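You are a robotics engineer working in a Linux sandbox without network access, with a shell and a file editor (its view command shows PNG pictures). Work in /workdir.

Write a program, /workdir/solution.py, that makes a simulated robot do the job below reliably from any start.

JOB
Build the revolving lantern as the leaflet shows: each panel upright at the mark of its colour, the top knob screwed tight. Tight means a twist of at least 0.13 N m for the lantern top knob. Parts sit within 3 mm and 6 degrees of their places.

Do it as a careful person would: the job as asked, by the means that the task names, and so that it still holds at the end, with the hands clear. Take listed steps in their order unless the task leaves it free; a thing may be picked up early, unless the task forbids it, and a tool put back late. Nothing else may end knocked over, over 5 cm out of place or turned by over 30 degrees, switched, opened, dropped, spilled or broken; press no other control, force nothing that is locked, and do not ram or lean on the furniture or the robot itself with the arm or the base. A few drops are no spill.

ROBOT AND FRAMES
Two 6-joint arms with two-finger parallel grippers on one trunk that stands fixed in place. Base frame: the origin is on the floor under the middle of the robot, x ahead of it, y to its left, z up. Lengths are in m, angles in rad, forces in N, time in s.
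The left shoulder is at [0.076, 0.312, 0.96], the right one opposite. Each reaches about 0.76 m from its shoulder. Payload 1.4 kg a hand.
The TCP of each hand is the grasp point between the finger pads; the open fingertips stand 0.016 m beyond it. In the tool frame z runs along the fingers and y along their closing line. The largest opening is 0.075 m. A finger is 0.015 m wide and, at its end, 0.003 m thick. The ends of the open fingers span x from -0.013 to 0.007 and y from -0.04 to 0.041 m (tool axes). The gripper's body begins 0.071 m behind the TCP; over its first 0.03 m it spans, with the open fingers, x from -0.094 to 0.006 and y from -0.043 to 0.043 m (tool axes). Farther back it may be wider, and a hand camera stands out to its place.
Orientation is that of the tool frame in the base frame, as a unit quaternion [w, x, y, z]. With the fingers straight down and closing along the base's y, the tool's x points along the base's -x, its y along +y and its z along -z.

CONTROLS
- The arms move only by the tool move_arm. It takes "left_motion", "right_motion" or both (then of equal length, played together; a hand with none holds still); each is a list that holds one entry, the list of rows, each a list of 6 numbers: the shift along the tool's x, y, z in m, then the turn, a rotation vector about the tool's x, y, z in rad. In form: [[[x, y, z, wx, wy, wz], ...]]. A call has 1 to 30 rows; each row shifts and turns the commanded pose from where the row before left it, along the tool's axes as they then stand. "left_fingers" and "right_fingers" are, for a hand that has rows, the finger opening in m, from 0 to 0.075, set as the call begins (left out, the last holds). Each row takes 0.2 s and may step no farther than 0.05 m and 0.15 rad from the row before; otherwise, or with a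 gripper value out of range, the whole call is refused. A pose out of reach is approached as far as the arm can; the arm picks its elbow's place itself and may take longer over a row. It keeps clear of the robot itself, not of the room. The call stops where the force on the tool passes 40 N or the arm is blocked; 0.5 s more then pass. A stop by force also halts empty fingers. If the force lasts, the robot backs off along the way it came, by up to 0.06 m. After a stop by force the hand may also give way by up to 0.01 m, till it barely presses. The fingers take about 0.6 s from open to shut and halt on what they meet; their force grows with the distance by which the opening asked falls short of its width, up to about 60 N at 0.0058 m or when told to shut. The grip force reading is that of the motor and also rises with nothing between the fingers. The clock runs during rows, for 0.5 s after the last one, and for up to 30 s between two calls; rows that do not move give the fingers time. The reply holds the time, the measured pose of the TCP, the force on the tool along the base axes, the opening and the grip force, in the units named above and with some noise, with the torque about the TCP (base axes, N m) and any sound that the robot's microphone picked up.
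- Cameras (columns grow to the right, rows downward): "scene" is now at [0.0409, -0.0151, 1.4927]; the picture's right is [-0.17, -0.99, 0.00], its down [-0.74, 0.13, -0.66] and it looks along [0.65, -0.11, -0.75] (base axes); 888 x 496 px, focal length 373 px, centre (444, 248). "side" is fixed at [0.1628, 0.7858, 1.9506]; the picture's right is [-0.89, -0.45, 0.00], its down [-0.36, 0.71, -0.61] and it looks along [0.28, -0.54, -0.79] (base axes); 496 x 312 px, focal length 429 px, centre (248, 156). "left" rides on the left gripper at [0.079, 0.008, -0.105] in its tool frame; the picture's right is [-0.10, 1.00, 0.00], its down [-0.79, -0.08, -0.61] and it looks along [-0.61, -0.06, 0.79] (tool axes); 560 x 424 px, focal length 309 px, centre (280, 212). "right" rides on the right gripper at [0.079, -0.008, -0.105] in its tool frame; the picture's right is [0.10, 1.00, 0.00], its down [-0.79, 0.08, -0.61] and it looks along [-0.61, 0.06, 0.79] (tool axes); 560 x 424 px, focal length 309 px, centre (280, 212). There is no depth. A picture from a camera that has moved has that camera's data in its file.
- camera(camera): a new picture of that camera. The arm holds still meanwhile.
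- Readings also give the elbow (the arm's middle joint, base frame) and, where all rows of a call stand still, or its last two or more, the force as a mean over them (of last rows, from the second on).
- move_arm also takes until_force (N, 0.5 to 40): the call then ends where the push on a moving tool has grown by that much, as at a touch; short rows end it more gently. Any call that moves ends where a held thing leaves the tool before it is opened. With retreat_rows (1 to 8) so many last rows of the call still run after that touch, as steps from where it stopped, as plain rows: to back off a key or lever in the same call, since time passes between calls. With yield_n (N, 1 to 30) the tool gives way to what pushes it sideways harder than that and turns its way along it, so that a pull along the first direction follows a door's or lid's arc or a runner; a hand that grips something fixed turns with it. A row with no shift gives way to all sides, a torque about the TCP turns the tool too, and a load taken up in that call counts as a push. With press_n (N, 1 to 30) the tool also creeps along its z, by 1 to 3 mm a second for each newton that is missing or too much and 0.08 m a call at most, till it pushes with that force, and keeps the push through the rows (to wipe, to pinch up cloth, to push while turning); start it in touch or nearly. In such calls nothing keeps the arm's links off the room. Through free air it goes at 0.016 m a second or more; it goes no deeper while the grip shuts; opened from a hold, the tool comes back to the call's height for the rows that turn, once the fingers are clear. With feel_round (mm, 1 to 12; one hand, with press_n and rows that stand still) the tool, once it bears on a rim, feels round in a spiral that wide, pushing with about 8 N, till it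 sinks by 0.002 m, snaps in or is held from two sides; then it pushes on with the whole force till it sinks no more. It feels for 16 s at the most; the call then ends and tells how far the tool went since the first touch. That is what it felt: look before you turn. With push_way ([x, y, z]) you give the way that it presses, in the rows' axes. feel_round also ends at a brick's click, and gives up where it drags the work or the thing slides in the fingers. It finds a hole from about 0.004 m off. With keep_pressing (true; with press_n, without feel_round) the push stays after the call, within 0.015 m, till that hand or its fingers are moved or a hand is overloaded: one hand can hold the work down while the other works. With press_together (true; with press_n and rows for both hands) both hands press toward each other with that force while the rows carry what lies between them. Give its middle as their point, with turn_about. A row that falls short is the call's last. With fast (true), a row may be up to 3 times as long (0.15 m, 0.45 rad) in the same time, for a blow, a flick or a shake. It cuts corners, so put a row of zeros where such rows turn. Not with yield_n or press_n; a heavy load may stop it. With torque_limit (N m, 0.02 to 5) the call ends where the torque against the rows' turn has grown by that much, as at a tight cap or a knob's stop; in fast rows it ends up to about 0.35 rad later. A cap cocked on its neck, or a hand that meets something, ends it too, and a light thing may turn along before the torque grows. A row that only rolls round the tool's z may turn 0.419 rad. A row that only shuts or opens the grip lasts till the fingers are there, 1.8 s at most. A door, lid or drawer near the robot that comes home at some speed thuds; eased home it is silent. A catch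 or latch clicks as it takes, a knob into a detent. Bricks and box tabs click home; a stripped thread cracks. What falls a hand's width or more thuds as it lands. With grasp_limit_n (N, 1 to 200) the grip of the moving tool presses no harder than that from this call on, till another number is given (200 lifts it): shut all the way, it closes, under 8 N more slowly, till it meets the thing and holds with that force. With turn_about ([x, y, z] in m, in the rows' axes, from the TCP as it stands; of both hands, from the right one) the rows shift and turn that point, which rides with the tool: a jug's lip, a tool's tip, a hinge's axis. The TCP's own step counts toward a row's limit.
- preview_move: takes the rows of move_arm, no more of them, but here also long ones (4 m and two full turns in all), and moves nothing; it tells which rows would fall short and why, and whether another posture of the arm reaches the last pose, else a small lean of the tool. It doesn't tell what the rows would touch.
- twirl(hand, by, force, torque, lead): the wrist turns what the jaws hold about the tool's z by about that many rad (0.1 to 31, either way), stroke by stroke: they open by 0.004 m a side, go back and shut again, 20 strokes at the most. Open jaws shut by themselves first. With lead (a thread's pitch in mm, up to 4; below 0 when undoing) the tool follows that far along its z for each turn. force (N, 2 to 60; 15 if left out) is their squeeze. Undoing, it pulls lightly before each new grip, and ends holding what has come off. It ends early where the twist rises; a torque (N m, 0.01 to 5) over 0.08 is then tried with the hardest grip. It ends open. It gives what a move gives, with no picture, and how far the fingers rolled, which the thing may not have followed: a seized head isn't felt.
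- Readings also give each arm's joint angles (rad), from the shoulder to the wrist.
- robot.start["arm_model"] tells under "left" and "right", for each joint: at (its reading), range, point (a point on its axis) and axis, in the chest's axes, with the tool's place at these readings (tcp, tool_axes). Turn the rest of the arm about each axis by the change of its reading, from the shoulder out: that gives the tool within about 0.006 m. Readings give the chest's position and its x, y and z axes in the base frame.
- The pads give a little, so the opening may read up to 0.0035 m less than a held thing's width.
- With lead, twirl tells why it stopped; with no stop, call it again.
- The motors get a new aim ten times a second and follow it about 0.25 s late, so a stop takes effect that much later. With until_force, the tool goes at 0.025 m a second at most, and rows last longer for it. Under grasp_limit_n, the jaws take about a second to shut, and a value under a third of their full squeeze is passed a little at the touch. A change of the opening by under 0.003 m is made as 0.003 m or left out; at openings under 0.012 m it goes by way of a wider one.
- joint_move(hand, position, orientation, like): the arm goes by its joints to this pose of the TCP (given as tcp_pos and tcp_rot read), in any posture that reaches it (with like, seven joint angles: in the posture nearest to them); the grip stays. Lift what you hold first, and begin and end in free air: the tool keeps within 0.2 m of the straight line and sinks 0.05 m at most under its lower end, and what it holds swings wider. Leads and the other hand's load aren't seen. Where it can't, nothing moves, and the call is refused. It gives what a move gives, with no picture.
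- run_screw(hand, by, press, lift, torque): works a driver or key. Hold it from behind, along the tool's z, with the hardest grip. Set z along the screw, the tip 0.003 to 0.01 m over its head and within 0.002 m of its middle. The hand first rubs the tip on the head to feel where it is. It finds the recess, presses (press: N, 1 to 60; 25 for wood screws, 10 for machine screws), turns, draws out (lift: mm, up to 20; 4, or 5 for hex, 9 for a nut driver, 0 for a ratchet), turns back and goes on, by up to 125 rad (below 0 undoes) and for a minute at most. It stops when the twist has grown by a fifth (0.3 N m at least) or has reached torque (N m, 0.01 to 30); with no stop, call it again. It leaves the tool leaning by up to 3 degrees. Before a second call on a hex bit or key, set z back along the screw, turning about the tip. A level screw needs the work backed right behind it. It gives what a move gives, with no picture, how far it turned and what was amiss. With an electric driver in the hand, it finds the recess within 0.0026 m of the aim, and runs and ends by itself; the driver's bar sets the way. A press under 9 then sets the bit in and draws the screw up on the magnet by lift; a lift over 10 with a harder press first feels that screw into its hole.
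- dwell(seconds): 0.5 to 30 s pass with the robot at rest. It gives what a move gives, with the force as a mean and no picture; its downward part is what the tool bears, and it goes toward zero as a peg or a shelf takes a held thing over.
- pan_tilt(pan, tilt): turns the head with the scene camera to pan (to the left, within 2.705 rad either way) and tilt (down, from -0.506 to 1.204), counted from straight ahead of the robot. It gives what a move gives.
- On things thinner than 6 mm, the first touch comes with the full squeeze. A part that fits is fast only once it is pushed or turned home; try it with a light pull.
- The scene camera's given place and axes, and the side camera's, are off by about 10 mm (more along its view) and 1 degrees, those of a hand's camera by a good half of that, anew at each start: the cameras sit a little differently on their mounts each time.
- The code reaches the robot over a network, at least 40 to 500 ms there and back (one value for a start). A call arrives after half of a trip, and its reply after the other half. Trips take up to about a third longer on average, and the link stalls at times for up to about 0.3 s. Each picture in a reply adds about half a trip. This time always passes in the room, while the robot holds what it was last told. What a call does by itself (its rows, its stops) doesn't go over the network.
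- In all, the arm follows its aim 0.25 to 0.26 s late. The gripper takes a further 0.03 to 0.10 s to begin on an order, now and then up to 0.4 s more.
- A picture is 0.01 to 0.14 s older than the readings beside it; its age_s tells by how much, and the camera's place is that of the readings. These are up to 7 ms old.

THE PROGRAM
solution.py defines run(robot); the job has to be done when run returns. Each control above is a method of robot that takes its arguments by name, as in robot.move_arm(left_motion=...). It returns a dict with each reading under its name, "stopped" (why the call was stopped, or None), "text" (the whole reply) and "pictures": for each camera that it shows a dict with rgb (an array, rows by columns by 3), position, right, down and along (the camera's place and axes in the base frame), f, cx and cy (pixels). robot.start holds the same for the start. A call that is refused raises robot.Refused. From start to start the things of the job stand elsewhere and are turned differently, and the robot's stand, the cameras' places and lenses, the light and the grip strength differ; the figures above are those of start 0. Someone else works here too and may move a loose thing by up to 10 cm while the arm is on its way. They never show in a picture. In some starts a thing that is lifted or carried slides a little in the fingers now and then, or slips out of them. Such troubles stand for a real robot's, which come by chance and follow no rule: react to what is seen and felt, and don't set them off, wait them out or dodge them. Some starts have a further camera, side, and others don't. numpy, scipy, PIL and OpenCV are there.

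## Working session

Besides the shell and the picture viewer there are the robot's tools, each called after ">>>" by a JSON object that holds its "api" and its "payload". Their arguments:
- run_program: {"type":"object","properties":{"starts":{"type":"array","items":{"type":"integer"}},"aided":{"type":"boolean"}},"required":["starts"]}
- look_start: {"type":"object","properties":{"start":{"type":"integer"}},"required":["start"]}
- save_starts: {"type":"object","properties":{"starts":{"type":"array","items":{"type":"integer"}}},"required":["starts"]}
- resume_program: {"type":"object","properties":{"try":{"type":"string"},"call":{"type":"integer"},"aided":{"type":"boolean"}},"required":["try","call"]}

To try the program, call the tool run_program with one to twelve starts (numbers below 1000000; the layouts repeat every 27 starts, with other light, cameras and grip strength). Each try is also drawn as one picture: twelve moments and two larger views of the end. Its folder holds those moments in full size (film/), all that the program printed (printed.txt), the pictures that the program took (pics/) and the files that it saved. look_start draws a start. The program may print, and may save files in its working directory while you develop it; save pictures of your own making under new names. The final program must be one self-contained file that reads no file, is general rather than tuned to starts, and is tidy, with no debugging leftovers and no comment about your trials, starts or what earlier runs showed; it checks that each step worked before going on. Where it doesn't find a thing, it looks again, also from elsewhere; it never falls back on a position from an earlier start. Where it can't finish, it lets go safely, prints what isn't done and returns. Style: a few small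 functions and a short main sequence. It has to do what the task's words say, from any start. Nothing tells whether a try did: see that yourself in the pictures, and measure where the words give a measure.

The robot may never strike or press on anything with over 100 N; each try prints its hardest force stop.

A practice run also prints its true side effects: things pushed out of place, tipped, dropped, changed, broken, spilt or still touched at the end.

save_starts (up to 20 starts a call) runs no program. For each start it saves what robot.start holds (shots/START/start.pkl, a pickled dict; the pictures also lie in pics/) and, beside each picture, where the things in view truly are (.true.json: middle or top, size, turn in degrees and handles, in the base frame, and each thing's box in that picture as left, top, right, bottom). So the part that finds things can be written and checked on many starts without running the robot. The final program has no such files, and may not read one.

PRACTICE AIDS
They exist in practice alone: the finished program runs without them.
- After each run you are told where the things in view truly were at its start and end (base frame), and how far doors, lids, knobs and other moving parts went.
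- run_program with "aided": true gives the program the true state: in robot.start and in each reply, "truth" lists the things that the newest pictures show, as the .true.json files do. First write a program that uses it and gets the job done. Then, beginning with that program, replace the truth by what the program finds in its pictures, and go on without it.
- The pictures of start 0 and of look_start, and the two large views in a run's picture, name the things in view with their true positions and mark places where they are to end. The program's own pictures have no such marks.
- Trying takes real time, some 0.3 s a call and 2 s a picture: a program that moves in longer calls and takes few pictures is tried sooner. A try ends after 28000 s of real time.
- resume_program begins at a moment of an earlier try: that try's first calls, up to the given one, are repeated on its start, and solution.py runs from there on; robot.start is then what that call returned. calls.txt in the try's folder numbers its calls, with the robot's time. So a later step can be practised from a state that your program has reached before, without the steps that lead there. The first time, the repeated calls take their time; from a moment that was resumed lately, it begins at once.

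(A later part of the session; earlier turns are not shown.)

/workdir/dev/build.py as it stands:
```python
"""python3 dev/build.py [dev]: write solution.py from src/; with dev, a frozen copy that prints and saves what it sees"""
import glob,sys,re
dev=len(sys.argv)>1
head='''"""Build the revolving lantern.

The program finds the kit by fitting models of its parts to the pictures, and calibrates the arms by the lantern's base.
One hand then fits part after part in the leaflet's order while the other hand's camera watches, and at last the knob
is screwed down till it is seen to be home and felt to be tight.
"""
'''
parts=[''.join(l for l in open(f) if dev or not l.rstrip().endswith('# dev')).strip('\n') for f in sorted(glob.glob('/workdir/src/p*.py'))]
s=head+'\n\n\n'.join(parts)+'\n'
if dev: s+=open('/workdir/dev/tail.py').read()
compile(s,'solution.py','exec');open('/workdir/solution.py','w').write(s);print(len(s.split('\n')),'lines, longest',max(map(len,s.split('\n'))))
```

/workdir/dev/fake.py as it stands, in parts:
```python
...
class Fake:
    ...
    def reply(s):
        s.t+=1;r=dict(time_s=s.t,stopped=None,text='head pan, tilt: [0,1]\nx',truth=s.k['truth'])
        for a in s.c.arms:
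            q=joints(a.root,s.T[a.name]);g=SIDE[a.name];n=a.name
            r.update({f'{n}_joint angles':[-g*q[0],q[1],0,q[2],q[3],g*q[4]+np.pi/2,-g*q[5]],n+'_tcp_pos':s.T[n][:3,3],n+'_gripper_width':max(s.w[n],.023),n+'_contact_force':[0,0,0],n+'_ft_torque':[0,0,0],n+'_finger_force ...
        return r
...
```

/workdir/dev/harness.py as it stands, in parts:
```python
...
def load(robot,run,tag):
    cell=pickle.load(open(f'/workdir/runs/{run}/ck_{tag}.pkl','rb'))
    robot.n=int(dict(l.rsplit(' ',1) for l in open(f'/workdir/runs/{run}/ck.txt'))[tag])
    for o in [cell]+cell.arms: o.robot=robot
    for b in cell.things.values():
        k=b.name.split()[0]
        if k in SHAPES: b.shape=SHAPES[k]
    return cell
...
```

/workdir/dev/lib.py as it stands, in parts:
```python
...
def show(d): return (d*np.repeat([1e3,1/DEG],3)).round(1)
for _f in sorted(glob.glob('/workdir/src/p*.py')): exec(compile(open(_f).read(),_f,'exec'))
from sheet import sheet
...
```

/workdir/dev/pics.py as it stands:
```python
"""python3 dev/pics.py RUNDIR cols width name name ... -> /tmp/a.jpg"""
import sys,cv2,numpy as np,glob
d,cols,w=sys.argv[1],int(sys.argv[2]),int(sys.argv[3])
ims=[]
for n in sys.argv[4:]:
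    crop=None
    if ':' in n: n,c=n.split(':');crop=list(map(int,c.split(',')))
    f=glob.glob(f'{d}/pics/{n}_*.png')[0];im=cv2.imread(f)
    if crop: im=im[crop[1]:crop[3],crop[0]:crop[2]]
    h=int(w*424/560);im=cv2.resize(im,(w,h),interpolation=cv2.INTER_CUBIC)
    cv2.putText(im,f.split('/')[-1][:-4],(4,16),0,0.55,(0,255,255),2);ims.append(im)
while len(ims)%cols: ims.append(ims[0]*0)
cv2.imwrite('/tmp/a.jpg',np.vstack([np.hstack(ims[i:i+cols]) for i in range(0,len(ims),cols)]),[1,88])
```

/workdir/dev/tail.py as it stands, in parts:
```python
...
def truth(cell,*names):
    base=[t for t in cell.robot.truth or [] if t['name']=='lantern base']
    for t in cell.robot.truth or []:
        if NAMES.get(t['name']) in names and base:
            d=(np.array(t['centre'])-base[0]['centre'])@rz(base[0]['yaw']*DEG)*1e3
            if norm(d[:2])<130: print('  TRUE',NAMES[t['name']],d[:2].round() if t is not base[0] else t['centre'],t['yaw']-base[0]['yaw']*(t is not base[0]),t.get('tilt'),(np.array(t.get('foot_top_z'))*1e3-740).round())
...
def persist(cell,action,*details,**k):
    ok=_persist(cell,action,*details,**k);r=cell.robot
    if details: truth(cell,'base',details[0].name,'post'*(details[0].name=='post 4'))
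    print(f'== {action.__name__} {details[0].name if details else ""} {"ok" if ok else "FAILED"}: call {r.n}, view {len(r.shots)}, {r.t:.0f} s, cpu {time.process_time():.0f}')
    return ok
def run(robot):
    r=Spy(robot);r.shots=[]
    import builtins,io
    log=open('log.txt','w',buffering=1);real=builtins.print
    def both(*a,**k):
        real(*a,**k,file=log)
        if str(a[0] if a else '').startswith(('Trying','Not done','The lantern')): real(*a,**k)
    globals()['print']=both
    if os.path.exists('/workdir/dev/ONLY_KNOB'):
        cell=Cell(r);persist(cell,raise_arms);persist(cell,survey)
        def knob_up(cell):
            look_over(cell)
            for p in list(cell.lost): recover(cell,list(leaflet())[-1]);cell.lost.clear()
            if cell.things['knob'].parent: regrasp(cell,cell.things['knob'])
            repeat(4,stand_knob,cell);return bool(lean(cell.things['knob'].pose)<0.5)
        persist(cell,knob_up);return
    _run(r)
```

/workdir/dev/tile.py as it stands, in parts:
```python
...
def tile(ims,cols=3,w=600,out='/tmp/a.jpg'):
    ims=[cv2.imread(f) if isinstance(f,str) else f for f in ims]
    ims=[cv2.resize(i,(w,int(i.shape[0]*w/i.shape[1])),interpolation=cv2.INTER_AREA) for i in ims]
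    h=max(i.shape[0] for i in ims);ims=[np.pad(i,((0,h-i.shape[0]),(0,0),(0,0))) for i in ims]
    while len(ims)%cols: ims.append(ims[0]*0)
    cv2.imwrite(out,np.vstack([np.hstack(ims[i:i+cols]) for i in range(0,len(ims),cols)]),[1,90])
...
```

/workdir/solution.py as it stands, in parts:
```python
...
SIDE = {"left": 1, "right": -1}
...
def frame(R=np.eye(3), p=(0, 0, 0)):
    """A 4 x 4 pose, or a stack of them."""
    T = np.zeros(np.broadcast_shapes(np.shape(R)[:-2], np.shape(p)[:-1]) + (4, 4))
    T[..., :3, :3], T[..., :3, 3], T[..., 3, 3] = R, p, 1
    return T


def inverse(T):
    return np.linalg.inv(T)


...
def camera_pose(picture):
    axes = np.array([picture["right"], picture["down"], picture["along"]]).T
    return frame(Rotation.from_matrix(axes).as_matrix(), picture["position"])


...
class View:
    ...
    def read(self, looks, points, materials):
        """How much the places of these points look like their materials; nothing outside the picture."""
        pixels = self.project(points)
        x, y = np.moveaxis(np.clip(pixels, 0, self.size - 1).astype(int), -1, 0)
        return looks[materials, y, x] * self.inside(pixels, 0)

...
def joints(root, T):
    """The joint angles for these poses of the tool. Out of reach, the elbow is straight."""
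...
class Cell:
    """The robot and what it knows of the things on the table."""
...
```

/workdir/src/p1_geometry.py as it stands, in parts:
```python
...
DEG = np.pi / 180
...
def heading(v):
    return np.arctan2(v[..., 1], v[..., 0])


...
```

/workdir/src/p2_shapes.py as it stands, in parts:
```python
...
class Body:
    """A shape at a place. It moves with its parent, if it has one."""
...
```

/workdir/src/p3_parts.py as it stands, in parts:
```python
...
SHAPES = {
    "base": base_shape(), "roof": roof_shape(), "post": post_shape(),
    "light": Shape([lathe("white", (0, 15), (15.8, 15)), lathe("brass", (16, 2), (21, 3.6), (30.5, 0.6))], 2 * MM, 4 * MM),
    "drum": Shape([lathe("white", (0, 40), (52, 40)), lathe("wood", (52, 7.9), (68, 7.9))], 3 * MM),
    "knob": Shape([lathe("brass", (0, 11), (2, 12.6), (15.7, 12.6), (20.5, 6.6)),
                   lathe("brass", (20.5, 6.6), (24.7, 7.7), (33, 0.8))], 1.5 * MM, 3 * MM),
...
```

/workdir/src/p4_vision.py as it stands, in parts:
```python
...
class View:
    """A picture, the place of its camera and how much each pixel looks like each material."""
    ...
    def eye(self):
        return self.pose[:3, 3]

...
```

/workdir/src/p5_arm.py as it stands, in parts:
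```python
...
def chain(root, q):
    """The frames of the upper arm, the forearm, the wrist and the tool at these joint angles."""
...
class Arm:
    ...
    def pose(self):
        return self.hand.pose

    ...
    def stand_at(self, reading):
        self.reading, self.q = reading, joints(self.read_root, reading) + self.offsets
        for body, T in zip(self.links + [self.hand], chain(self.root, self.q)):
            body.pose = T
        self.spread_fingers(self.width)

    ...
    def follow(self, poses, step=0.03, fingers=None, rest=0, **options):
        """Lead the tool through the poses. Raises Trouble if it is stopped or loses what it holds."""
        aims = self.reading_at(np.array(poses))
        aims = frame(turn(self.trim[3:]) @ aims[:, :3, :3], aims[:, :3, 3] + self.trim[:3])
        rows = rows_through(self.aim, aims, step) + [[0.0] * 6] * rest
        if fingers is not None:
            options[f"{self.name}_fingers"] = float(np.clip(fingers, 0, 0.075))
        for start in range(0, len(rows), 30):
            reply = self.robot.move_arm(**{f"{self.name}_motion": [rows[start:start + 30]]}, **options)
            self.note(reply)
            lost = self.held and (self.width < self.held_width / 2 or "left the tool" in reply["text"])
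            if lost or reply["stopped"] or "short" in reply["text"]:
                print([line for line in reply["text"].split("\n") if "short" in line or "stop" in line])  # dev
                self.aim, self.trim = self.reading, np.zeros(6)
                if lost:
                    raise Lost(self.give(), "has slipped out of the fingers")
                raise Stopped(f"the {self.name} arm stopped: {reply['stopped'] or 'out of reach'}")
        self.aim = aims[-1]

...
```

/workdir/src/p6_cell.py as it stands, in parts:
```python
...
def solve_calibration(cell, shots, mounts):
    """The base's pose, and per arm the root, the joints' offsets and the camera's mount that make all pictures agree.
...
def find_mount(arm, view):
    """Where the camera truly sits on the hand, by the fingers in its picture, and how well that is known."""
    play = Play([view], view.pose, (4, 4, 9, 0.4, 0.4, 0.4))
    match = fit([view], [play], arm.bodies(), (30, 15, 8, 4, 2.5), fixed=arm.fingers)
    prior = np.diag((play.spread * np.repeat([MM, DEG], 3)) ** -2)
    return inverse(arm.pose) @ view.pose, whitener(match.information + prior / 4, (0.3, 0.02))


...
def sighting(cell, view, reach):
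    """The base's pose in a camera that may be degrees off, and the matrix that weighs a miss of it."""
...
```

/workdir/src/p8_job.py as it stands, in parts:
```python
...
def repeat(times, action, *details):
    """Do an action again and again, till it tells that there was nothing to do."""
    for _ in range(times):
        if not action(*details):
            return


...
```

```bash
cd /workdir && cat runs/041_start118/printed.txt; cat dev/spy.py; cat > /tmp/q.py <<'E'
import sys,json,glob,os
sys.path.insert(0,'/workdir')
from solution import *
np.set_printoptions(precision=3,suppress=True,linewidth=170)
d='/workdir/runs/041_start118/pics/'
for f in sorted(glob.glob(d+'*_left.json')+glob.glob(d+'*_right.json')):
    j=json.load(open(f));n=f.split('_')[-1][:-5];s=SIDE[n]
    R=np.array([[-0.10*s,1,0],[-0.79,-0.08*s,-0.61],[-0.61,-0.06*s,0.79]]).T
    mount=frame(Rotation.from_matrix(R).as_matrix(),(0.079,0.008*s,-0.105))
    T=camera_pose(j)@inverse(mount)
    print(os.path.basename(f),T[:3,3],joints(np.array([0.06,0.3*s,0.96]),T))
E
python3 /tmp/q.py
```

```text
Trying again: the left arm stopped: out of reach.
Trying again: the left arm stopped: out of reach.
Trying again: the left arm stopped: out of reach.
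Trying again: the pictures of the base contradict each other.
Trying again: the left arm stopped: out of reach.
Trying again: the left arm stopped: out of reach.
Trying again: the pictures of the base contradict each other.
Trying again: the left arm stopped: out of reach.
Trying again: the left arm stopped: out of reach.
Trying again: the left arm stopped: out of reach.
Not done: finding the kit, fitting light, fitting drum, fitting post 1, fitting post 2, fitting post 3, fitting post 4, fitting green, fitting yellow, fitting blue, fitting red, fitting roof, fitting knob, tightening the knob.
"""records pictures, model state and calls of a run for later study"""
import pickle,time,numpy as np
class Spy:
    def __init__(s,robot): s.r=robot;s.start=robot.start;s.Refused=robot.Refused;s.n=0;s.truth=None;s.t=0
    def __getattr__(s,name):
        f=getattr(s.r,name)
        def g(**k):
            r=f(**k);s.n+=1;s.last=r
            if name=='move_arm': s.move=r
            if r.get('truth'): s.truth=r['truth']
            s.t=r.get('time_s',s.t)
            return r
        return g
000_left.json [0.263 0.456 1.019] [0.56  0.079 1.589 1.464 0.008 0.553]
000_right.json [ 0.259 -0.465  0.962] [-0.592  0.08   1.816  1.239 -0.012 -0.584]
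008_left.json [0.39  0.148 1.006] [-0.191  0.233  1.543  1.078 -0.491 -0.205]
010_left.json [0.396 0.049 0.932] [-0.522  0.065  2.181  0.262 -0.047 -1.844]
014_left.json [0.422 0.071 0.897] [-0.833  0.267  2.248  0.007  0.485  1.962]
016_left.json [ 0.413 -0.06   0.964] [-1.119  1.01   0.801  1.511  0.94   1.733]
026_left.json [0.403 0.196 0.999] [ 0.058  0.421  1.455  1.27  -0.775 -0.22 ]
028_left.json [0.5   0.099 0.892] [-0.238  1.     0.785  1.241 -0.592  0.043]
031_left.json [ 0.408 -0.018  0.906] [-1.08   1.076  0.928  1.34   0.972  0.888]
035_left.json [0.412 0.007 0.899] [-0.71   0.327  1.879  0.46   0.297 -1.775]
039_left.json [0.34  0.139 0.937] [-0.917 -0.15   2.443  0.235  0.581  1.121]
044_right.json [ 0.367 -0.129  1.01 ] [0.325 0.031 1.747 0.897 0.303 0.357]
047_right.json [ 0.536 -0.121  0.902] [ 0.27   0.734  1.162  1.022  0.524 -1.692]
050_right.json [ 0.523 -0.151  0.892] [0.004 1.267 0.551 1.444 1.023 0.238]
055_left.json [0.395 0.155 0.963] [-0.153  0.275  1.675  0.936 -0.552 -0.142]
057_left.json [0.391 0.054 0.985] [-0.988  0.305  1.744  0.784  0.708  1.358]
060_left.json [ 0.459 -0.022  0.961] [-0.958  0.909  0.862  1.371  0.721  1.862]
064_left.json [0.531 0.089 0.892] [-0.131  1.064  0.884  1.184 -0.784 -1.398]
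067_left.json [0.33  0.039 0.931] [-0.76  -0.171  2.472  0.083  0.228 -1.855]
072_left.json [0.392 0.139 0.948] [-0.208  0.243  1.77   0.807 -0.492 -0.275]
074_left.json [0.367 0.087 0.953] [-0.375 -0.169  2.465  0.083 -0.283 -1.947]
078_left.json [0.358 0.126 0.974] [-0.89  -0.15   2.294  0.417  0.531  1.497]
080_left.json [ 0.367 -0.041  0.958] [-1.212  0.775  1.35   1.14   1.077  1.497]
084_left.json [0.452 0.02  0.927] [-0.557  0.913  0.707  1.392  0.026 -0.916]
088_right.json [ 0.44  -0.185  0.949] [ 0.092  0.402  1.525  0.973  0.611 -0.475]
090_right.json [0.439 0.023 0.926] [ 0.745  0.464  1.56   0.687 -0.36   1.851]
092_right.json [ 0.358 -0.037  0.846] [ 0.876  0.226  2.457 -0.404 -0.507  0.559]
096_right.json [0.394 0.029 0.969] [ 1.122  0.602  1.491  0.911 -0.914 -1.799]
099_right.json [0.436 0.062 0.865] [ 0.936  1.24   0.411  1.449 -0.79   1.257]
105_left.json [0.361 0.37  0.922] [ 0.607  0.657  1.533  1.427 -0.733 -0.093]
109_left.json [0.435 0.158 0.993] [-0.156  0.599  1.067  1.396 -0.552  0.149]
112_left.json [0.474 0.135 1.   ] [-0.043  0.321  1.751  0.703 -0.79  -1.964]
114_left.json [ 0.304 -0.009  0.937] [-1.005  0.049  2.071  0.505  0.497 -1.558]
118_left.json [ 0.422 -0.008  0.92 ] [-1.04   0.661  1.595  0.629  0.883  1.618]
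120_left.json [ 0.476 -0.022  0.919] [-0.929  1.122  0.616  1.397  0.696  1.482]
125_left.json [0.394 0.114 0.979] [-0.372  0.293  1.517  1.02  -0.269 -0.178]
128_left.json [0.41  0.045 0.951] [-0.953  0.271  2.01   0.346  0.679  1.791]
130_left.json [0.391 0.005 0.861] [-0.767  0.281  2.345 -0.279  0.359 -1.642]
134_left.json [ 0.436 -0.057  0.965] [-1.066  0.924  0.928  1.295  0.905  1.863]
136_left.json [0.552 0.107 0.853] [-0.205  1.023  0.887  1.17  -0.791  1.822]
141_left.json [0.422 0.121 0.954] [-0.212  0.403  1.554  0.906 -0.53  -0.387]
143_left.json [0.562 0.105 0.856] [-0.054  1.204  0.959  0.979 -1.096 -1.762]
147_left.json [0.558 0.128 0.873] [-0.193  1.026  0.766  1.315 -0.685  1.933]
149_left.json [ 0.372 -0.026  0.892] [-1.073  0.999  0.906  1.324  0.882 -0.359]
151_left.json [0.381 0.06  0.945] [-1.008  0.157  2.281  0.08   0.748  1.889]
156_right.json [ 0.375 -0.126  0.979] [0.343 0.029 1.875 0.721 0.305 0.181]
158_right.json [ 0.366 -0.001  0.858] [ 0.918  0.28   2.418 -0.436 -0.609  1.227]
161_right.json [0.339 0.018 0.991] [ 1.25   0.492  1.631  0.945 -1.017 -1.471]
164_right.json [0.424 0.024 0.938] [ 1.009  1.076  0.624  1.468 -0.739 -0.797]
167_right.json [ 0.549 -0.168  0.953] [-0.066  0.912  1.069  1.188  1.008  1.694]
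172_left.json [0.342 0.339 0.948] [ 0.204  0.258  1.668  1.288 -0.261  0.607]
176_left.json [0.43  0.161 0.939] [-0.119  0.441  1.547  0.935 -0.637  0.133]
178_left.json [ 0.358 -0.034  0.983] [-0.883  0.333  1.472  0.981  0.364 -1.651]
180_left.json [ 0.405 -0.057  0.875] [-0.989  1.067  0.721  1.344  0.807 -1.155]
183_left.json [0.471 0.006 0.915] [-0.89   0.739  1.331  0.848  0.639  1.682]
185_left.json [0.318 0.114 0.92 ] [-1.041 -0.033  2.38   0.255  0.716  0.631]
```

```bash
cd /workdir && python3 dev/pics.py runs/041_start118 5 380 008 010 014 016 026 028 031 035 039 044 047 050 105 172 103 && python3 - <<'E'
s=open('/workdir/dev/tail.py').read()
if 'ONLY_SURVEY' not in s:
    s=s.replace("    if os.path.exists('/workdir/dev/ONLY_KNOB'):","    if os.path.exists('/workdir/dev/ONLY_SURVEY'):\n        cell=Cell(r);persist(cell,raise_arms);persist(cell,survey,tries=int(open('/workdir/dev/ONLY_SURVEY').read()));truth(cell,'base');return\n    if os.path.exists('/workdir/dev/ONLY_KNOB'):")
    open('/workdir/dev/tail.py','w').write(s)
p='/workdir/src/p5_arm.py';s=open(p).read()
s=s.replace("""print([line for line in reply["text"].split("\\n") if "short" in line or "stop" in line])  # dev""","""print(reply["text"], "\\nROWS", start, len(rows), joints(self.read_root, aims).round(2)[::2], self.offsets)  # dev""")
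open(p,'w').write(s)
E
echo 2 > dev/ONLY_SURVEY; ls dev/ONLY*; python3 dev/build.py dev; grep -n ROWS solution.py | cut -c1-80
```

```text
dev/ONLY_SURVEY
2219 lines, longest 413
840:                print(reply["text"], "\nROWS", start, len(rows), joints(self
```

View /tmp/a.jpg

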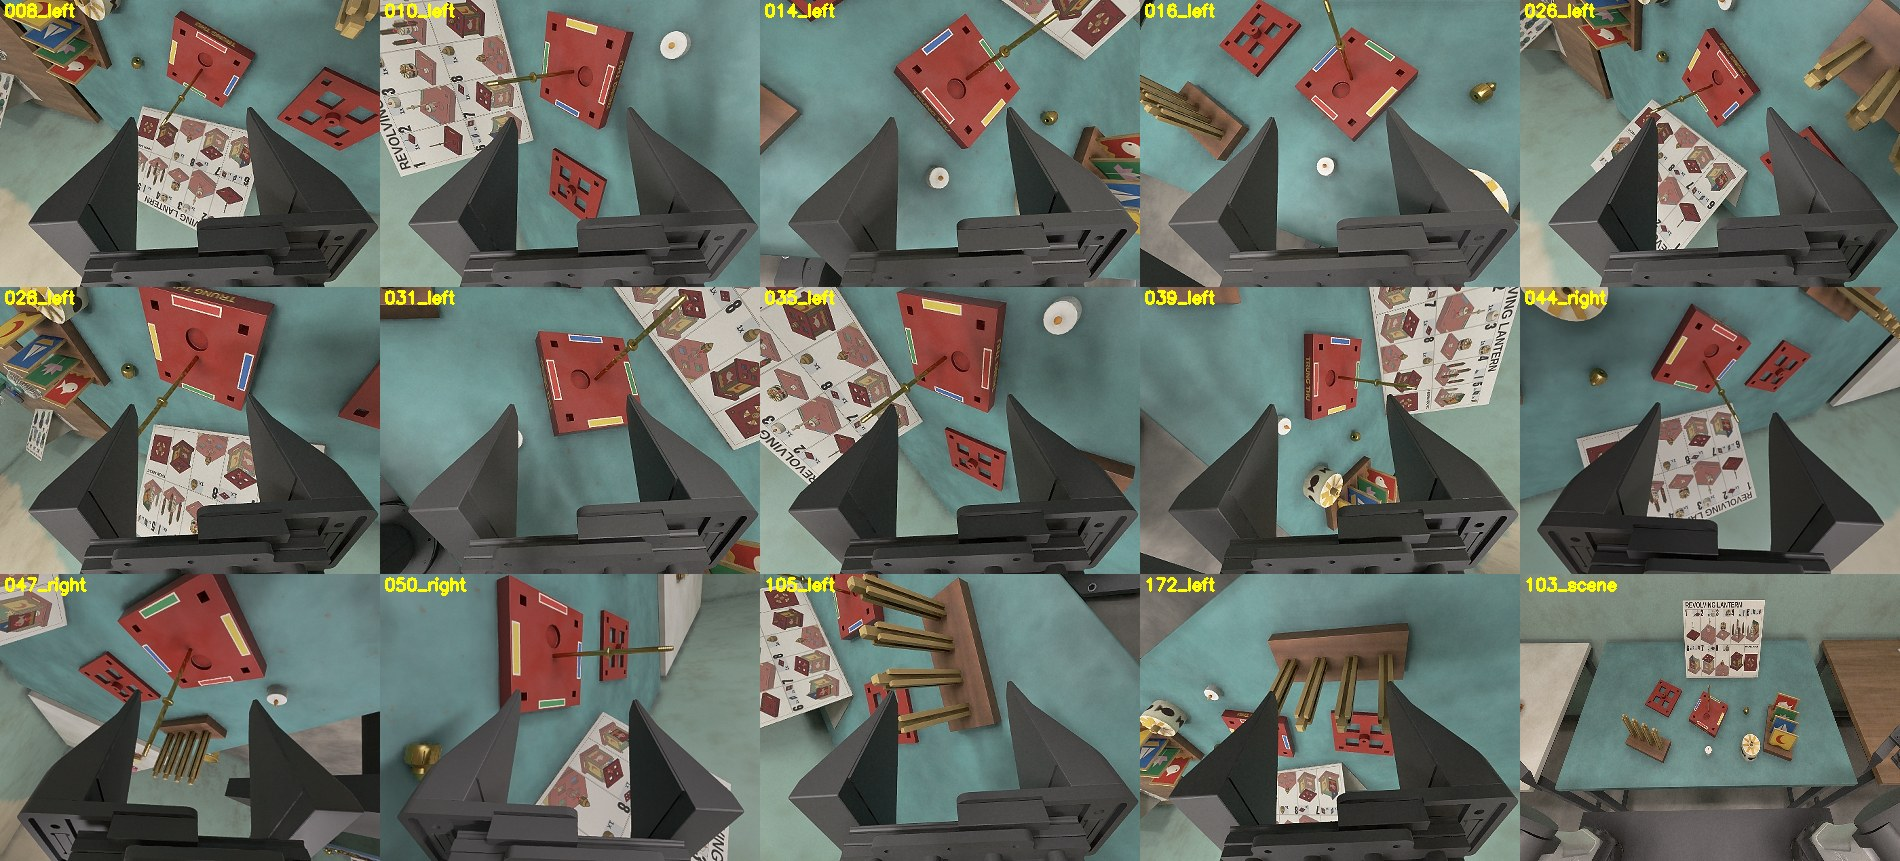

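>>> {"api": "run_program", "payload": {"starts": [118], "aided": true}}

```text
start 118: the program ran to its end; ended at 49 s after 16 calls; force stops 0; side effects: none; picture: runs/042_start118/film.png
truly, at the start (base frame, m): lantern base middle [0.538, -0.01, 0.83], turned -120.0 degrees; battery tea light middle [0.382, -0.006, 0.755], turned -36.0 degrees; paper fish drum middle [0.383, -0.201, 0.774], turned -83.0 degrees; grooved post middle [0.439, 0.35, 0.824], turned -111.0 degrees; grooved post middle [0.422, 0.305, 0.824], turned -111.0 degrees; grooved post middle [0.405, 0.26, 0.824], turned -111.0 degrees; grooved post middle [0.387, 0.215, 0.824], turned -111.0 degrees; carp panel middle [0.528, -0.382, 0.805], turned -108.0 degrees; moon panel middle [0.385, -0.335, 0.805], turned -108.0 degrees; lotus panel middle [0.477, -0.365, 0.805], turned -108.0 degrees; boat panel middle [0.433, -0.35, 0.805], turned -108.0 degrees; lantern roof middle [0.625, 0.237, 0.752], turned 155.0 degrees; lantern top knob middle [0.551, -0.21, 0.753], turned 139.0 degrees; slotted block middle [0.455, -0.358, 0.753], turned -108.0 degrees; post block middle [0.413, 0.283, 0.752], turned -111.0 degrees
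truly, at the end (base frame, m): lantern base middle [0.538, -0.01, 0.83], turned -120.0 degrees; battery tea light middle [0.382, -0.006, 0.755], turned -36.0 degrees; paper fish drum middle [0.383, -0.201, 0.774], turned -83.0 degrees; grooved post middle [0.439, 0.35, 0.824], turned -111.0 degrees; grooved post middle [0.422, 0.305, 0.824], turned -111.0 degrees; grooved post middle [0.405, 0.26, 0.824], turned -111.0 degrees; grooved post middle [0.387, 0.215, 0.824], turned -111.0 degrees; carp panel middle [0.528, -0.382, 0.805], turned -108.0 degrees; moon panel middle [0.385, -0.335, 0.805], turned -108.0 degrees; lotus panel middle [0.477, -0.365, 0.805], turned -108.0 degrees; boat panel middle [0.433, -0.35, 0.805], turned -108.0 degrees; lantern roof middle [0.625, 0.237, 0.752], turned 155.0 degrees; lantern top knob middle [0.551, -0.21, 0.753], turned 139.0 degrees; post block middle [0.413, 0.283, 0.752], turned -111.0 degrees; slotted block middle [0.455, -0.358, 0.753], turned -108.0 degrees
Trying again: the left arm stopped: out of reach.
Trying again: the left arm stopped: out of reach.
```

```bash
cd /workdir; cp old/solution_041.py solution.py; d=$(ls -d runs/042*); cat $d/log.txt | cut -c1-400; grep -h "^calibration" runs/*/log.txt | cut -c1-260 | tail -40
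```

```text
== raise_arms  ok: call 3, view 0, 9 s, cpu 4
 worst 1.8 [ 0.  0. -1.  0.  0. -0.]
 worst 2.0 [ 0.  0. -2.  0.  0. -0.]
 worst 2.0 [-0. -0. -1.  0.  0. -0.]
 worst 2.1 [ 0.  0. -2. -0. -0.  0.]
time_s: 44.7
left_tcp_pos: [0.4811, 0.112, 0.8891]
left_tcp_rot: [-0.148, -0.179, 0.946, -0.227]
left_contact_force: [7.6, -1.0, 1.4]
left_ft_torque: [0.06, -0.04, -0.08]
left_gripper_width: 0.0751
left_finger_force: 0.0
left_joint angles: [0.192, 1.14, 0.0, 0.599, 1.522, 1.035, 0.532]
left_elbow: [0.3151, 0.25, 1.07]
left hand out of reach, approached as far as the arm can: row 10 (row 10: joint 4 at its end (1 is at the shoulder); short by 0.004 m and 0.052 rad)
right_tcp_pos: [0.1752, -0.4791, 1.0291]
right_tcp_rot: [0.055, 0.476, 0.877, -0.03]
right_contact_force: [1.1, -0.5, 0.9]
right_ft_torque: [-0.02, 0.0, -0.01]
right_gripper_width: 0.0751
right_finger_force: 0.1
right_joint angles: [-0.998, -0.152, 0.0, 1.756, 1.415, 1.571, -0.003]
right_elbow: [0.049, -0.2829, 1.221]
left joints allow a turn about the tool's z of: [0.0, -1.396]
chest position: [-0.0001, -0.0, 0.9601]
chest axes: [[1.0, 0.0, 0.0], [0.0, 1.0, 0.0], [0.0, 0.0, 1.0]]
head pan, tilt: [-0.002, 0.998] 
ROWS 30 54 [[-1.06  1.01  0.79  1.5   0.87  1.62]
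 [-0.95  1.    0.75  1.49  0.71  1.39]
 [-0.84  1.    0.71  1.48  0.56  1.16]
 [-0.72  0.99  0.66  1.47  0.41  0.92]
 [-0.61  0.99  0.62  1.47  0.25  0.69]
 [-0.5   0.99  0.58  1.46  0.1   0.46]
 [-0.46  1.02  0.56  1.48  0.02  0.34]
 [-0.38  1.08  0.52  1.52 -0.14  0.09]
 [-0.31  1.14  0.48  1.56 -0.3  -0.16]
 [-0.23  1.2   0.44  1.61 -0.46 -0.41]
 [-0.15  1.26  0.4   1.65 -0.62 -0.66]
 [-0.08  1.33  0.36  1.69 -0.78 -0.9 ]
 [-0.    1.39  0.32  1.73 -0.94 -1.15]
 [ 0.08  1.45  0.28  1.78 -1.1  -1.4 ]] [ 0.     -0.0005  0.0033 -0.1243 -0.0032  0.0088]
Trying again: the left arm stopped: out of reach.
time_s: 48.6
left_tcp_pos: [0.2478, 0.4519, 1.0252]
left_tcp_rot: [-0.004, -0.431, 0.901, -0.052]
left_contact_force: [-5.0, -3.8, -4.4]
left_ft_torque: [0.01, -0.05, -0.06]
left_gripper_width: 0.0751
left_finger_force: 0.1
left_joint angles: [-0.768, 0.094, 0.0, 1.559, 1.529, 1.475, 0.122]
left_elbow: [0.0919, 0.3309, 1.2229]
left hand out of reach, approached as far as the arm can: row 16 (row 16: joint 4 at its end (1 is at the shoulder); short by 0.025 m and 0.035 rad)
right_tcp_pos: [0.1751, -0.4791, 1.0291]
right_tcp_rot: [0.054, 0.477, 0.877, -0.03]
right_contact_force: [0.5, -0.5, -0.5]
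right_ft_torque: [-0.03, 0.04, 0.0]
right_gripper_width: 0.0751
right_finger_force: 0.0
right_joint angles: [-0.998, -0.152, 0.0, 1.756, 1.415, 1.571, -0.003]
right_elbow: [0.049, -0.2829, 1.221]
left joints allow a turn about the tool's z of: [2.094, -1.745]
chest position: [-0.0001, -0.0, 0.9601]
chest axes: [[1.0, 0.0, 0.0], [0.0, 1.0, 0.0], [0.0, 0.0, 1.0]]
head pan, tilt: [-0.002, 0.998] 
ROWS 0 18 [[-0.11  1.05  0.68  1.52 -0.5  -0.49]
 [ 0.06  0.86  0.85  1.53 -0.42 -0.42]
 [ 0.23  0.68  1.01  1.53 -0.34 -0.35]
 [ 0.4   0.49  1.17  1.53 -0.27 -0.27]
 [ 0.57  0.31  1.34  1.54 -0.19 -0.2 ]
 [ 0.74  0.13  1.5   1.54 -0.11 -0.12]
 [ 0.91 -0.06  1.66  1.54 -0.04 -0.05]] [ 0.     -0.0005  0.0033 -0.1243 -0.0032  0.0088]
Trying again: the left arm stopped: out of reach.
== survey  FAILED: call 16, view 5, 49 s, cpu 13
  TRUE base [0.538, -0.01, 0.83] -120.0 0 [  0. 180.]
calibration 3.3 [array([-1.4,  0.1,  0.1, -0.6,  3.2,  0.5]), array([ 0.3,  0.5, -0.3,  1.4, -2.6, -0.8])] [0.4929 0.011  0.74  ] 26.53135998100759
calibration 5.0 [array([-1.8, -0.5, -0. , -6.6, -0.2,  0.8]), array([-2.9, -0.1,  0.8, -1.7, -0. ,  2.3])] [0.5581 0.0404 0.74  ] -121.55589974886423
calibration 5.4 [array([ 1.1,  0.8,  0.2,  2.2,  2.6, -2. ]), array([ 0.3,  0.4, -0.4, -0.6,  0.2, -0.2])] [ 0.405  -0.1185  0.74  ] 92.24375033157861
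calibration 6.1 [array([-0.5, -0.5,  0.5, -1.8,  1.1,  2.8]), array([-1.1,  0.3, -0.2,  0.5,  1.5, -0.5])] [0.5346 0.0502 0.74  ] -74.70816596172638
calibration [(array([ 0.2, -0.2,  0.2, -0.5,  0.8, -1. ]), array([-1., -0.,  1.])), (array([-0.2,  0.5,  0.1,  3.1,  0.6, -1.3]), array([13., -2., -2.]))] [0.576  0.1375 0.74  ] 114.47454192469522
calibration [(array([-0.2, -0.1,  0.3,  0.5,  0.9,  0.1]), array([5., 0., 1.])), (array([ 0.3,  0.1,  0.3, -0.5, -2.7,  1.8]), array([-2.,  3., -1.]))] [0.5255 0.1731 0.74  ] -11.02781231667601
calibration [(array([ 0.6,  0.6, -0.8, -3.3, -1.3, -4.2]), array([-18.,   7.,  -0.])), (array([-0.6,  0.2, -0. ,  0.4, -0.3, -0.2]), array([ 2.,  1., -0.]))] [ 0.5018 -0.048   0.74  ] -5.2208335440412545
calibration [(array([ 0.6, -0. ,  0.5,  1.7, -1.4,  0.6]), array([10.,  2., -1.])), (array([-0.5,  0.3,  0.1, -2.3,  0.7, -1.7]), array([-9.,  0.,  2.]))] [0.5503 0.0849 0.74  ] -84.8037314608348
calibration [(array([ 0.6,  0.6, -0.1, -0.9, -1.8, -1.5]), array([-4.,  5.,  0.])), (array([-0.5, -0.1, -0.1,  0.5,  0.2,  2.8]), array([ 1., -2., -2.]))] [ 0.4982 -0.1135  0.74  ] 80.3673675814468
calibration [(array([-0.2, -0. ,  0.1,  0.7,  0.9,  0.1]), array([ 5.,  0., -0.])), (array([ 0.3,  0.2,  0.4, -0.8, -2.6,  1.8]), array([-3.,  3.,  1.]))] [0.5256 0.173  0.74  ] -11.06767664047702
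calibration [(array([ 0.3,  0.1,  0. , -3.6, -1.3, -4.3]), array([-15.,   6.,  -0.])), (array([-0.3,  0.4,  0.1,  0.3, -0.4,  0.2]), array([2., 1., 1.]))] [ 0.5007 -0.0466  0.74  ] -5.289109710323995
calibration [(array([ 0.4, -0.1,  0.1,  2.2, -1.3,  0.6]), array([11.,  4., -3.])), (array([-0.3,  0.7, -0.3, -2.2,  0.4, -1.5]), array([-11.,  -1.,   2.]))] [0.5504 0.085  0.74  ] -84.95175400699897
calibration [(array([ 0.4,  0.6, -0.8, -3.2, -1.3, -4.3]), array([-17.,   7.,  -1.])), (array([-0.4,  0.3,  0.1,  0.4, -0.4,  0.1]), array([2., 1., 0.]))] [ 0.5011 -0.0482  0.74  ] -5.36383528763436
calibration [(array([ 0.7,  0.2,  0.1,  1.8, -1.2,  0.6]), array([ 9.,  2., -1.])), (array([-0.6, -0.1,  0.4, -2.2,  0.8, -1.9]), array([-8., -0.,  1.]))] [0.5512 0.0846 0.74  ] -84.70513058353758
calibration [(array([-0.6,  0.1, -0. , -0.5,  3.1,  0.6]), array([-2., -2., -0.])), (array([ 0.6, -0. ,  0.1,  1.3, -2.4, -1. ]), array([ 6.,  1., -2.]))] [0.4953 0.0132 0.74  ] 27.172597558171347
calibration [(array([ 0.2, -0.1,  0.2, -1.8,  1.1,  2.9]), array([-7., -5.,  1.])), (array([-0.3,  0.1,  0. ,  0.5,  1.5, -0.5]), array([ 3., -4., -1.]))] [0.5319 0.0515 0.74  ] -73.93021338051018
calibration [(array([ 0.5,  0.3, -0.4, -3.2, -1.1, -4.4]), array([-15.,   6.,  -2.])), (array([-0.5,  0.2, -0.1,  0.5, -0.5,  0. ]), array([ 2.,  2., -1.]))] [ 0.5022 -0.047   0.74  ] -5.259760989937795
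calibration [(array([ 0.6,  0.6, -0. , -5.4,  1. ,  3.5]), array([-22.,  -7.,   3.])), (array([-0.5,  0. ,  0.4,  1.7, -0.2,  0.1]), array([ 8.,  1., -1.]))] [0.5518 0.0187 0.74  ] 134.87731496452588
calibration [(array([-0.6,  0. ,  0. , -0.5,  3.2,  0.5]), array([-2., -3.,  0.])), (array([ 0.6, -0. ,  0.2,  1.4, -2.3, -1. ]), array([ 7.,  1., -2.]))] [0.495  0.0132 0.74  ] 27.09823882497363
calibration [(array([ 0.3, -0.2,  0.7, -2.4,  0.9,  2.8]), array([-7., -5.,  3.])), (array([-0.4,  0. ,  0.1,  0.5,  1.6, -0.5]), array([ 3., -4., -1.]))] [0.5316 0.0515 0.74  ] -73.92202649282746
```

```bash
cd /workdir && for n in $(ls runs | cut -c1-3 | sort | uniq -c | awk '$1>4{print $2}'); do for d in runs/${n}_*; do echo $d $(tail -1 $d/calls.txt) $(stat -c %y $d/solution.py | cut -c12-19) $(stat -c %y $d/pics/000_scene.png | cut -c12-19) $(ls -t $d/pics/*.png | head -1 | xargs stat -c %y | cut -c12-19) $(stat -c %y $d/film.png | cut -c12-19) $(stat -c %y $d/log.txt 2>/dev/null| cut -c12-19); done; done | tail -30; for d in runs/04[01]_*; do echo $d $(tail -1 $d/calls.txt) $(stat -c %y $d/solution.py | cut -c12-19) $(stat -c %y $d/pics/000_scene.png | cut -c12-19) $(stat -c %y $d/film.png | cut -c12-19); done
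```

```text
runs/007_start1 4 8.5 s camera 14:45:05 00:00:00 00:00:00 00:00:00
runs/007_start12 4 6.1 s camera 14:45:05 00:00:00 00:00:00 00:00:00
runs/007_start13 4 9.9 s camera 14:45:06 00:00:00 00:00:00 00:00:00
runs/007_start15 4 9.7 s camera 14:43:53 00:00:00 00:00:00 00:00:00
runs/007_start2 4 9.2 s camera 14:44:30 00:00:00 00:00:00 00:00:00
runs/007_start20 4 6.4 s camera 14:45:05 00:00:00 00:00:00 00:00:00
runs/007_start21 4 9.7 s camera 14:43:55 00:00:00 00:00:00 00:00:00
runs/007_start23 4 6.5 s camera 14:44:30 00:00:00 00:00:00 00:00:00
runs/007_start24 4 9.3 s camera 14:43:55 00:00:00 00:00:00 00:00:00
runs/007_start4 4 8.9 s camera 14:44:31 00:00:00 00:00:00 00:00:00
runs/007_start5 4 6.6 s camera 14:44:32 00:00:00 00:00:00 00:00:00
runs/007_start7 4 8.4 s camera 14:43:53 00:00:00 00:00:00 00:00:00
runs/040_start149 863 1887.0 s move_arm 01:23:44 00:00:00 00:00:00
runs/040_start154 408 921.2 s move_arm 01:23:43 00:00:00 00:00:00
runs/040_start173 652 1626.5 s camera 01:23:45 00:00:00 00:00:00
runs/040_start189 652 1533.1 s camera 01:23:43 00:00:00 00:00:00
runs/041_start111 871 1876.2 s move_arm 03:19:48 00:00:00 00:00:00
runs/041_start118 156 489.6 s move_arm 03:19:47 00:00:00 00:00:00
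runs/041_start200 1019 1977.2 s move_arm 03:19:48 00:00:00 00:00:00
runs/041_start208 826 1835.1 s move_arm 03:19:47 00:00:00 00:00:00
```

```bash
cd /workdir && cat > /tmp/replay.py <<'E'
import sys,json,glob,pickle,importlib.util
sys.path.insert(0,'/workdir')
src=''.join(l for f in sorted(glob.glob('/workdir/src/p*.py')) for l in open(f).read().splitlines(True)+['\n\n'] if not l.rstrip().endswith('# dev'))
exec(src)
np.set_printoptions(precision=1,suppress=True,linewidth=190)
d='/workdir/runs/041_start118/pics/'
def pic(n):
    f=glob.glob(d+n+'_*.json')[0];j=json.load(open(f));j['rgb']=cv2.imread(f[:-5]+'.png')[...,::-1];return f.split('_')[-1][:-5],j
P=pickle.load(open('/workdir/runs/042_start118/v/000.pkl','rb'))
class R: pass
r=R();r.start={'pictures':{n:json.load(open(d+'000_'+n+'.json')) for n in SIDE}}
for n in SIDE: r.start.update({f'{n}_joint angles':[0,0,0,1.8,1.2,1.57,0],f'{n}_gripper_width':0.075,f'{n}_ft_torque':[0,0,0],f'{n}_tcp_pos':[0.25,0.3*SIDE[n],0.96]})
cell=Cell(r);m0=[a[2] for a in P['arms']]
for a,m in zip(cell.arms,m0): a.mount=m;a.stand_at(chain(a.root,a.parking)[-1])
cell.things={n:Body(n,SHAPES[n],T) for n,T,p in P['bodies'] if n=='base'}
base=cell.things['base'];b0=base.pose
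_ls=least_squares
def least_squares(*a,**k):
    global RES
    RES=_ls(*a,**k);return RES
for names in eval(sys.argv[1]):
    base.pose=b0;shots=[];mounts=[(arm.mount,np.eye(6)*100) for arm in cell.arms];last=None;n=0
    try:
      for name in names.split():
        side,p=pic(name);k=int(side=='right');arm=cell.arms[k];n=n+1 if k==last else 0;last=k
        o=cell.arms[1-k];o.stand_at(chain(o.read_root,o.parking)[-1])
        arm.stand_at(camera_pose(p)@inverse(m0[k]))
        view=View(p,arm.pose@arm.mount,cell.tints.get(side));cell.tints[side]=view.table_tint
        if n==0: mounts[k]=find_mount(arm,view)
        shots.append((k,arm.q-arm.offsets,*sighting(cell,view,0.04 if n else 0.08)))
        try: base.pose,*c=solve_calibration(cell,shots,mounts)
        finally:
            i=np.abs(RES.fun).argmax()
            print(name,side,'worst',round(RES.fun[i],1),i,'off',RES.x[:12]/DEG,'root',RES.x[24:30]*1e3,'base',base.pose[:2,3]*1e3,round(heading(base.pose[:3,0])/DEG,1),flush=True)
        for one,*cc in zip(cell.arms,*c): one.root,one.offsets,one.mount=cc;one.stand_at(one.reading)
    except Trouble as t: print('TROUBLE',t)
    print(RES.fun[:18]);print(RES.fun[18:30]);print(RES.fun[30:].reshape(-1,6));print(RES.x[12:24]*np.tile(np.repeat([1e3,1/DEG],3),2))
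E
(OMP_NUM_THREADS=1 python3 /tmp/replay.py '["008 010 014 016","026 028 031 035 039 044 047 050"]' > /tmp/r1.txt 2>&1 &
OMP_NUM_THREADS=1 python3 /tmp/replay.py '["072 074 078 080 084 088 090 092 096 099","109 112 114 118 120"]' > /tmp/r2.txt 2>&1; wait); cat /tmp/r1.txt /tmp/r2.txt
```

```text
008 left worst -1.8 3 off [ 0.  -0.  -0.  -6.1 -0.7  2.2 -0.   0.  -0.   0.  -0.  -0. ] root [-0.   0.  -0.6  0.  -0.   0. ] base [535.1 -16.9] -121.4
010 left worst -2.0 3 off [ 0.  -0.  -0.  -6.8 -0.2  0.6 -0.   0.  -0.  -0.   0.   0. ] root [-0.  -0.  -1.4 -0.   0.   0. ] base [539.  -13.9] -119.9
014 left worst -2.0 3 off [-0.  -0.   0.1 -6.9 -0.3  0.7 -0.   0.  -0.   0.  -0.  -0. ] root [-0.   0.  -1.3 -0.   0.  -0. ] base [538.5 -14.7] -120.0
016 left worst -2.0 3 off [ 0.  -0.   0.1 -7.  -0.2  0.6 -0.   0.  -0.   0.   0.  -0. ] root [ 0.  -0.  -1.4 -0.  -0.  -0. ] base [538.8 -14.1] -119.9
[ 0.  -0.1  0.4 -2.  -0.1  0.2 -0.   0.  -0.   0.   0.  -0.   0.  -0.  -0.4 -0.  -0.  -0. ]
[-0.2 -0.2 -0.2 -0.   0.1 -0.1  0.   0.  -0.  -0.   0.   0. ]
[[ 0.1  0.   0.2  0.5  0.9  0.2]
 [ 0.4  0.   0.  -0.3 -0.6 -0.1]
 [-0.9 -0.5 -0.2 -0.8 -0.1 -0.3]
 [ 0.3  0.4 -0.   0.4  0.   0.3]]
[-0.1 -0.1 -0.  -0.   0.  -0.   0.   0.  -0.  -0.   0.   0. ]
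026 left worst -1.5 3 off [ 0.  -0.  -0.  -5.1 -0.2  3.2  0.   0.   0.  -0.  -0.  -0. ] root [-0. -0.  0. -0.  0.  0.] base [534.1 -17.8] -121.5
028 left worst 8.7 39 off [-0.  -2.7  0.1 -5.3  0.4 -0.1  0.   0.  -0.   0.  -0.  -0. ] root [ 0.   0.  -0.3 -0.   0.   0. ] base [538.6  -9.4] -119.0
031 left worst 9.8 38 off [-0.  -0.4  0.1 -7.  -0.3  1.3  0.  -0.  -0.   0.   0.   0. ] root [ 0.  -0.  -2.6 -0.  -0.   0. ] base [548.6 -15.1] -119.5
TROUBLE the pictures of the base contradict each other
[-0.  -1.2  0.3 -2.  -0.1  0.4  0.  -0.  -0.   0.   0.   0.   0.  -0.  -0.6 -0.  -0.   0. ]
[-0.2  0.5  0.2  0.1  0.4 -0.3  0.  -0.  -0.  -0.   0.  -0. ]
[[ 1.6 -1.2 -1.  -4.  -1.6 -0.5]
 [-1.4  8.   9.8  7.3  2.8  0.4]
 [-0.1 -1.1 -1.4  0.3  0.2  0.1]]
[-0.2  0.1  0.1  0.   0.1 -0.   0.  -0.  -0.  -0.   0.  -0. ]
072 left worst -1.8 3 off [ 0.  -0.  -0.  -6.  -0.7  2.1 -0.  -0.   0.   0.   0.  -0. ] root [ 0.  -0.  -0.3 -0.   0.   0. ] base [535.1 -16.3] -121.3
074 left worst -2.0 3 off [ 0.  -0.2 -0.1 -6.8  0.   0.3 -0.   0.   0.   0.  -0.   0. ] root [ 0.  -0.  -1.3  0.  -0.   0. ] base [539.5 -12.9] -119.6
078 left worst -2.0 3 off [ 0.  -0.1 -0.1 -6.7 -0.2  0.5 -0.   0.   0.  -0.  -0.   0. ] root [ 0.   0.  -1.8 -0.  -0.   0. ] base [539.1 -13.9] -119.8
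080 left worst -2.0 3 off [ 0.  -0.1 -0.  -6.8 -0.2  0.5  0.   0.  -0.   0.  -0.  -0. ] root [ 0.   0.  -1.8  0.   0.   0. ] base [538.7 -14.2] -119.9
084 left worst -3.3 55 off [-0.   0.1 -0.4 -6.5 -0.2  0.6 -0.  -0.  -0.  -0.  -0.   0. ] root [ 0.  -0.  -1.8  0.  -0.   0. ] base [539.2 -14.5] -119.8
088 right worst -3.4 55 off [ 0.1  0.1 -0.4 -6.5 -0.2  0.6 -0.1 -0.  -0.  -1.4  0.2  3.1] root [-0.1  3.3 -1.8  0.1 -3.3 -1.5] base [539.5 -10.8] -119.7
090 right worst -3.4 55 off [ 0.2  0.1 -0.4 -6.5 -0.2  0.6 -0.3  0.  -0.  -1.1  0.1  2.6] root [-0.6  2.6 -1.9  0.6 -2.6 -1.5] base [540.  -10.8] -119.6
092 right worst -3.4 55 off [ 0.2  0.1 -0.4 -6.5 -0.2  0.6 -0.3  0.   0.1 -1.3  0.1  2.5] root [-0.5  2.9 -1.9  0.5 -2.9 -2. ] base [540.1 -10.5] -119.6
096 right worst -3.4 55 off [ 0.3  0.1 -0.4 -6.5 -0.2  0.6 -0.3 -0.1  0.2 -1.3 -0.   2.5] root [-0.5  2.7 -1.9  0.5 -2.7 -2.1] base [540.2 -10.7] -119.5
099 right worst -3.4 55 off [ 0.2  0.1 -0.4 -6.5 -0.2  0.6 -0.2  0.1  0.4 -1.7 -0.2  2.7] root [-0.4  2.6 -1.9  0.4 -2.6 -2.9] base [539.9 -11. ] -119.6
[ 0.6  0.3 -1.2 -1.9 -0.1  0.2 -0.7  0.4  1.1 -0.5 -0.   0.8 -0.1  0.7 -0.5  0.1 -0.7 -0.7]
[-0.5 -0.7  0.   0.5 -0.2  0.   0.3 -0.5 -0.6 -0.8  1.7 -1.1]
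[[-0.2  0.9  0.8  0.1  0.9  0.5]
 [-0.6  0.6  0.5  0.7 -0.4  0.6]
 [-0.  -0.4 -0.2  0.6 -1.1 -0.4]
 [-1.1  0.6  0.1  0.3  0.1  0.8]
 [ 2.6 -3.4 -1.7 -2.3  0.5 -1.4]
 [ 0.1  0.1  3.3 -1.5  1.9 -1. ]
 [ 0.1 -0.6 -0.   1.1 -0.2 -0.2]
 [ 1.   0.3 -0.7  0.9 -0.   2.3]
 [ 0.1  1.9  0.1  1.4 -0.3 -1.1]
 [-1.3 -1.2 -1.6  2.2  0.4  0.4]]
[-0.1 -0.2  0.   0.  -0.   0.  -0.4 -0.2 -0.2 -0.   0.2 -0.1]
109 left worst -1.7 3 off [ 0.  -0.  -0.  -5.7 -0.3  2.6  0.  -0.   0.  -0.   0.   0. ] root [ 0.   0.  -0.6 -0.   0.  -0. ] base [536.9 -14.8] -121.2
112 left worst -1.9 3 off [ 0.  -0.  -0.1 -6.4 -0.   1.1  0.   0.  -0.   0.  -0.   0. ] root [-0. -0.  0. -0.  0.  0.] base [539.5 -12.2] -119.9
114 left worst -1.9 3 off [-0.  -0.1 -0.1 -6.5 -0.1  0.8 -0.   0.   0.   0.  -0.  -0. ] root [-0.   0.  -1.5  0.  -0.   0. ] base [540.  -12.5] -119.8
118 left worst -1.9 3 off [ 0.   0.  -0.1 -6.6 -0.2  0.8  0.  -0.   0.   0.   0.  -0. ] root [-0.  -0.  -1.6  0.   0.   0. ] base [540.  -12.9] -119.8
120 left worst 11.9 57 off [ 0.  -0.4  0.2 -6.7 -0.1  0.7  0.   0.  -0.   0.  -0.  -0. ] root [ 0.   0.  -1.8 -0.  -0.   0. ] base [532.3  -0.3] -119.8
TROUBLE the pictures of the base contradict each other
[ 0.  -1.1  0.6 -2.  -0.   0.2  0.   0.  -0.   0.  -0.  -0.   0.   0.  -0.4 -0.  -0.   0. ]
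[ 0.2 -0.  -0.6 -0.3  0.8 -0.5  0.   0.   0.  -0.   0.   0. ]
[[-0.1 -1.1 -0.4 -0.3  0.1 -0.5]
 [-1.3  0.9  0.8 -0.8  1.7  0.4]
 [ 0.2 -0.6 -1.  -1.3 -0.2  0.1]
 [-1.  -1.8 -1.8 -2.3  0.7 -0.3]
 [ 5.7 10.6  9.9 11.9 -6.7  0.3]]
[-0.2 -0.  -0.2 -0.   0.1 -0.   0.   0.   0.  -0.   0.   0. ]
```

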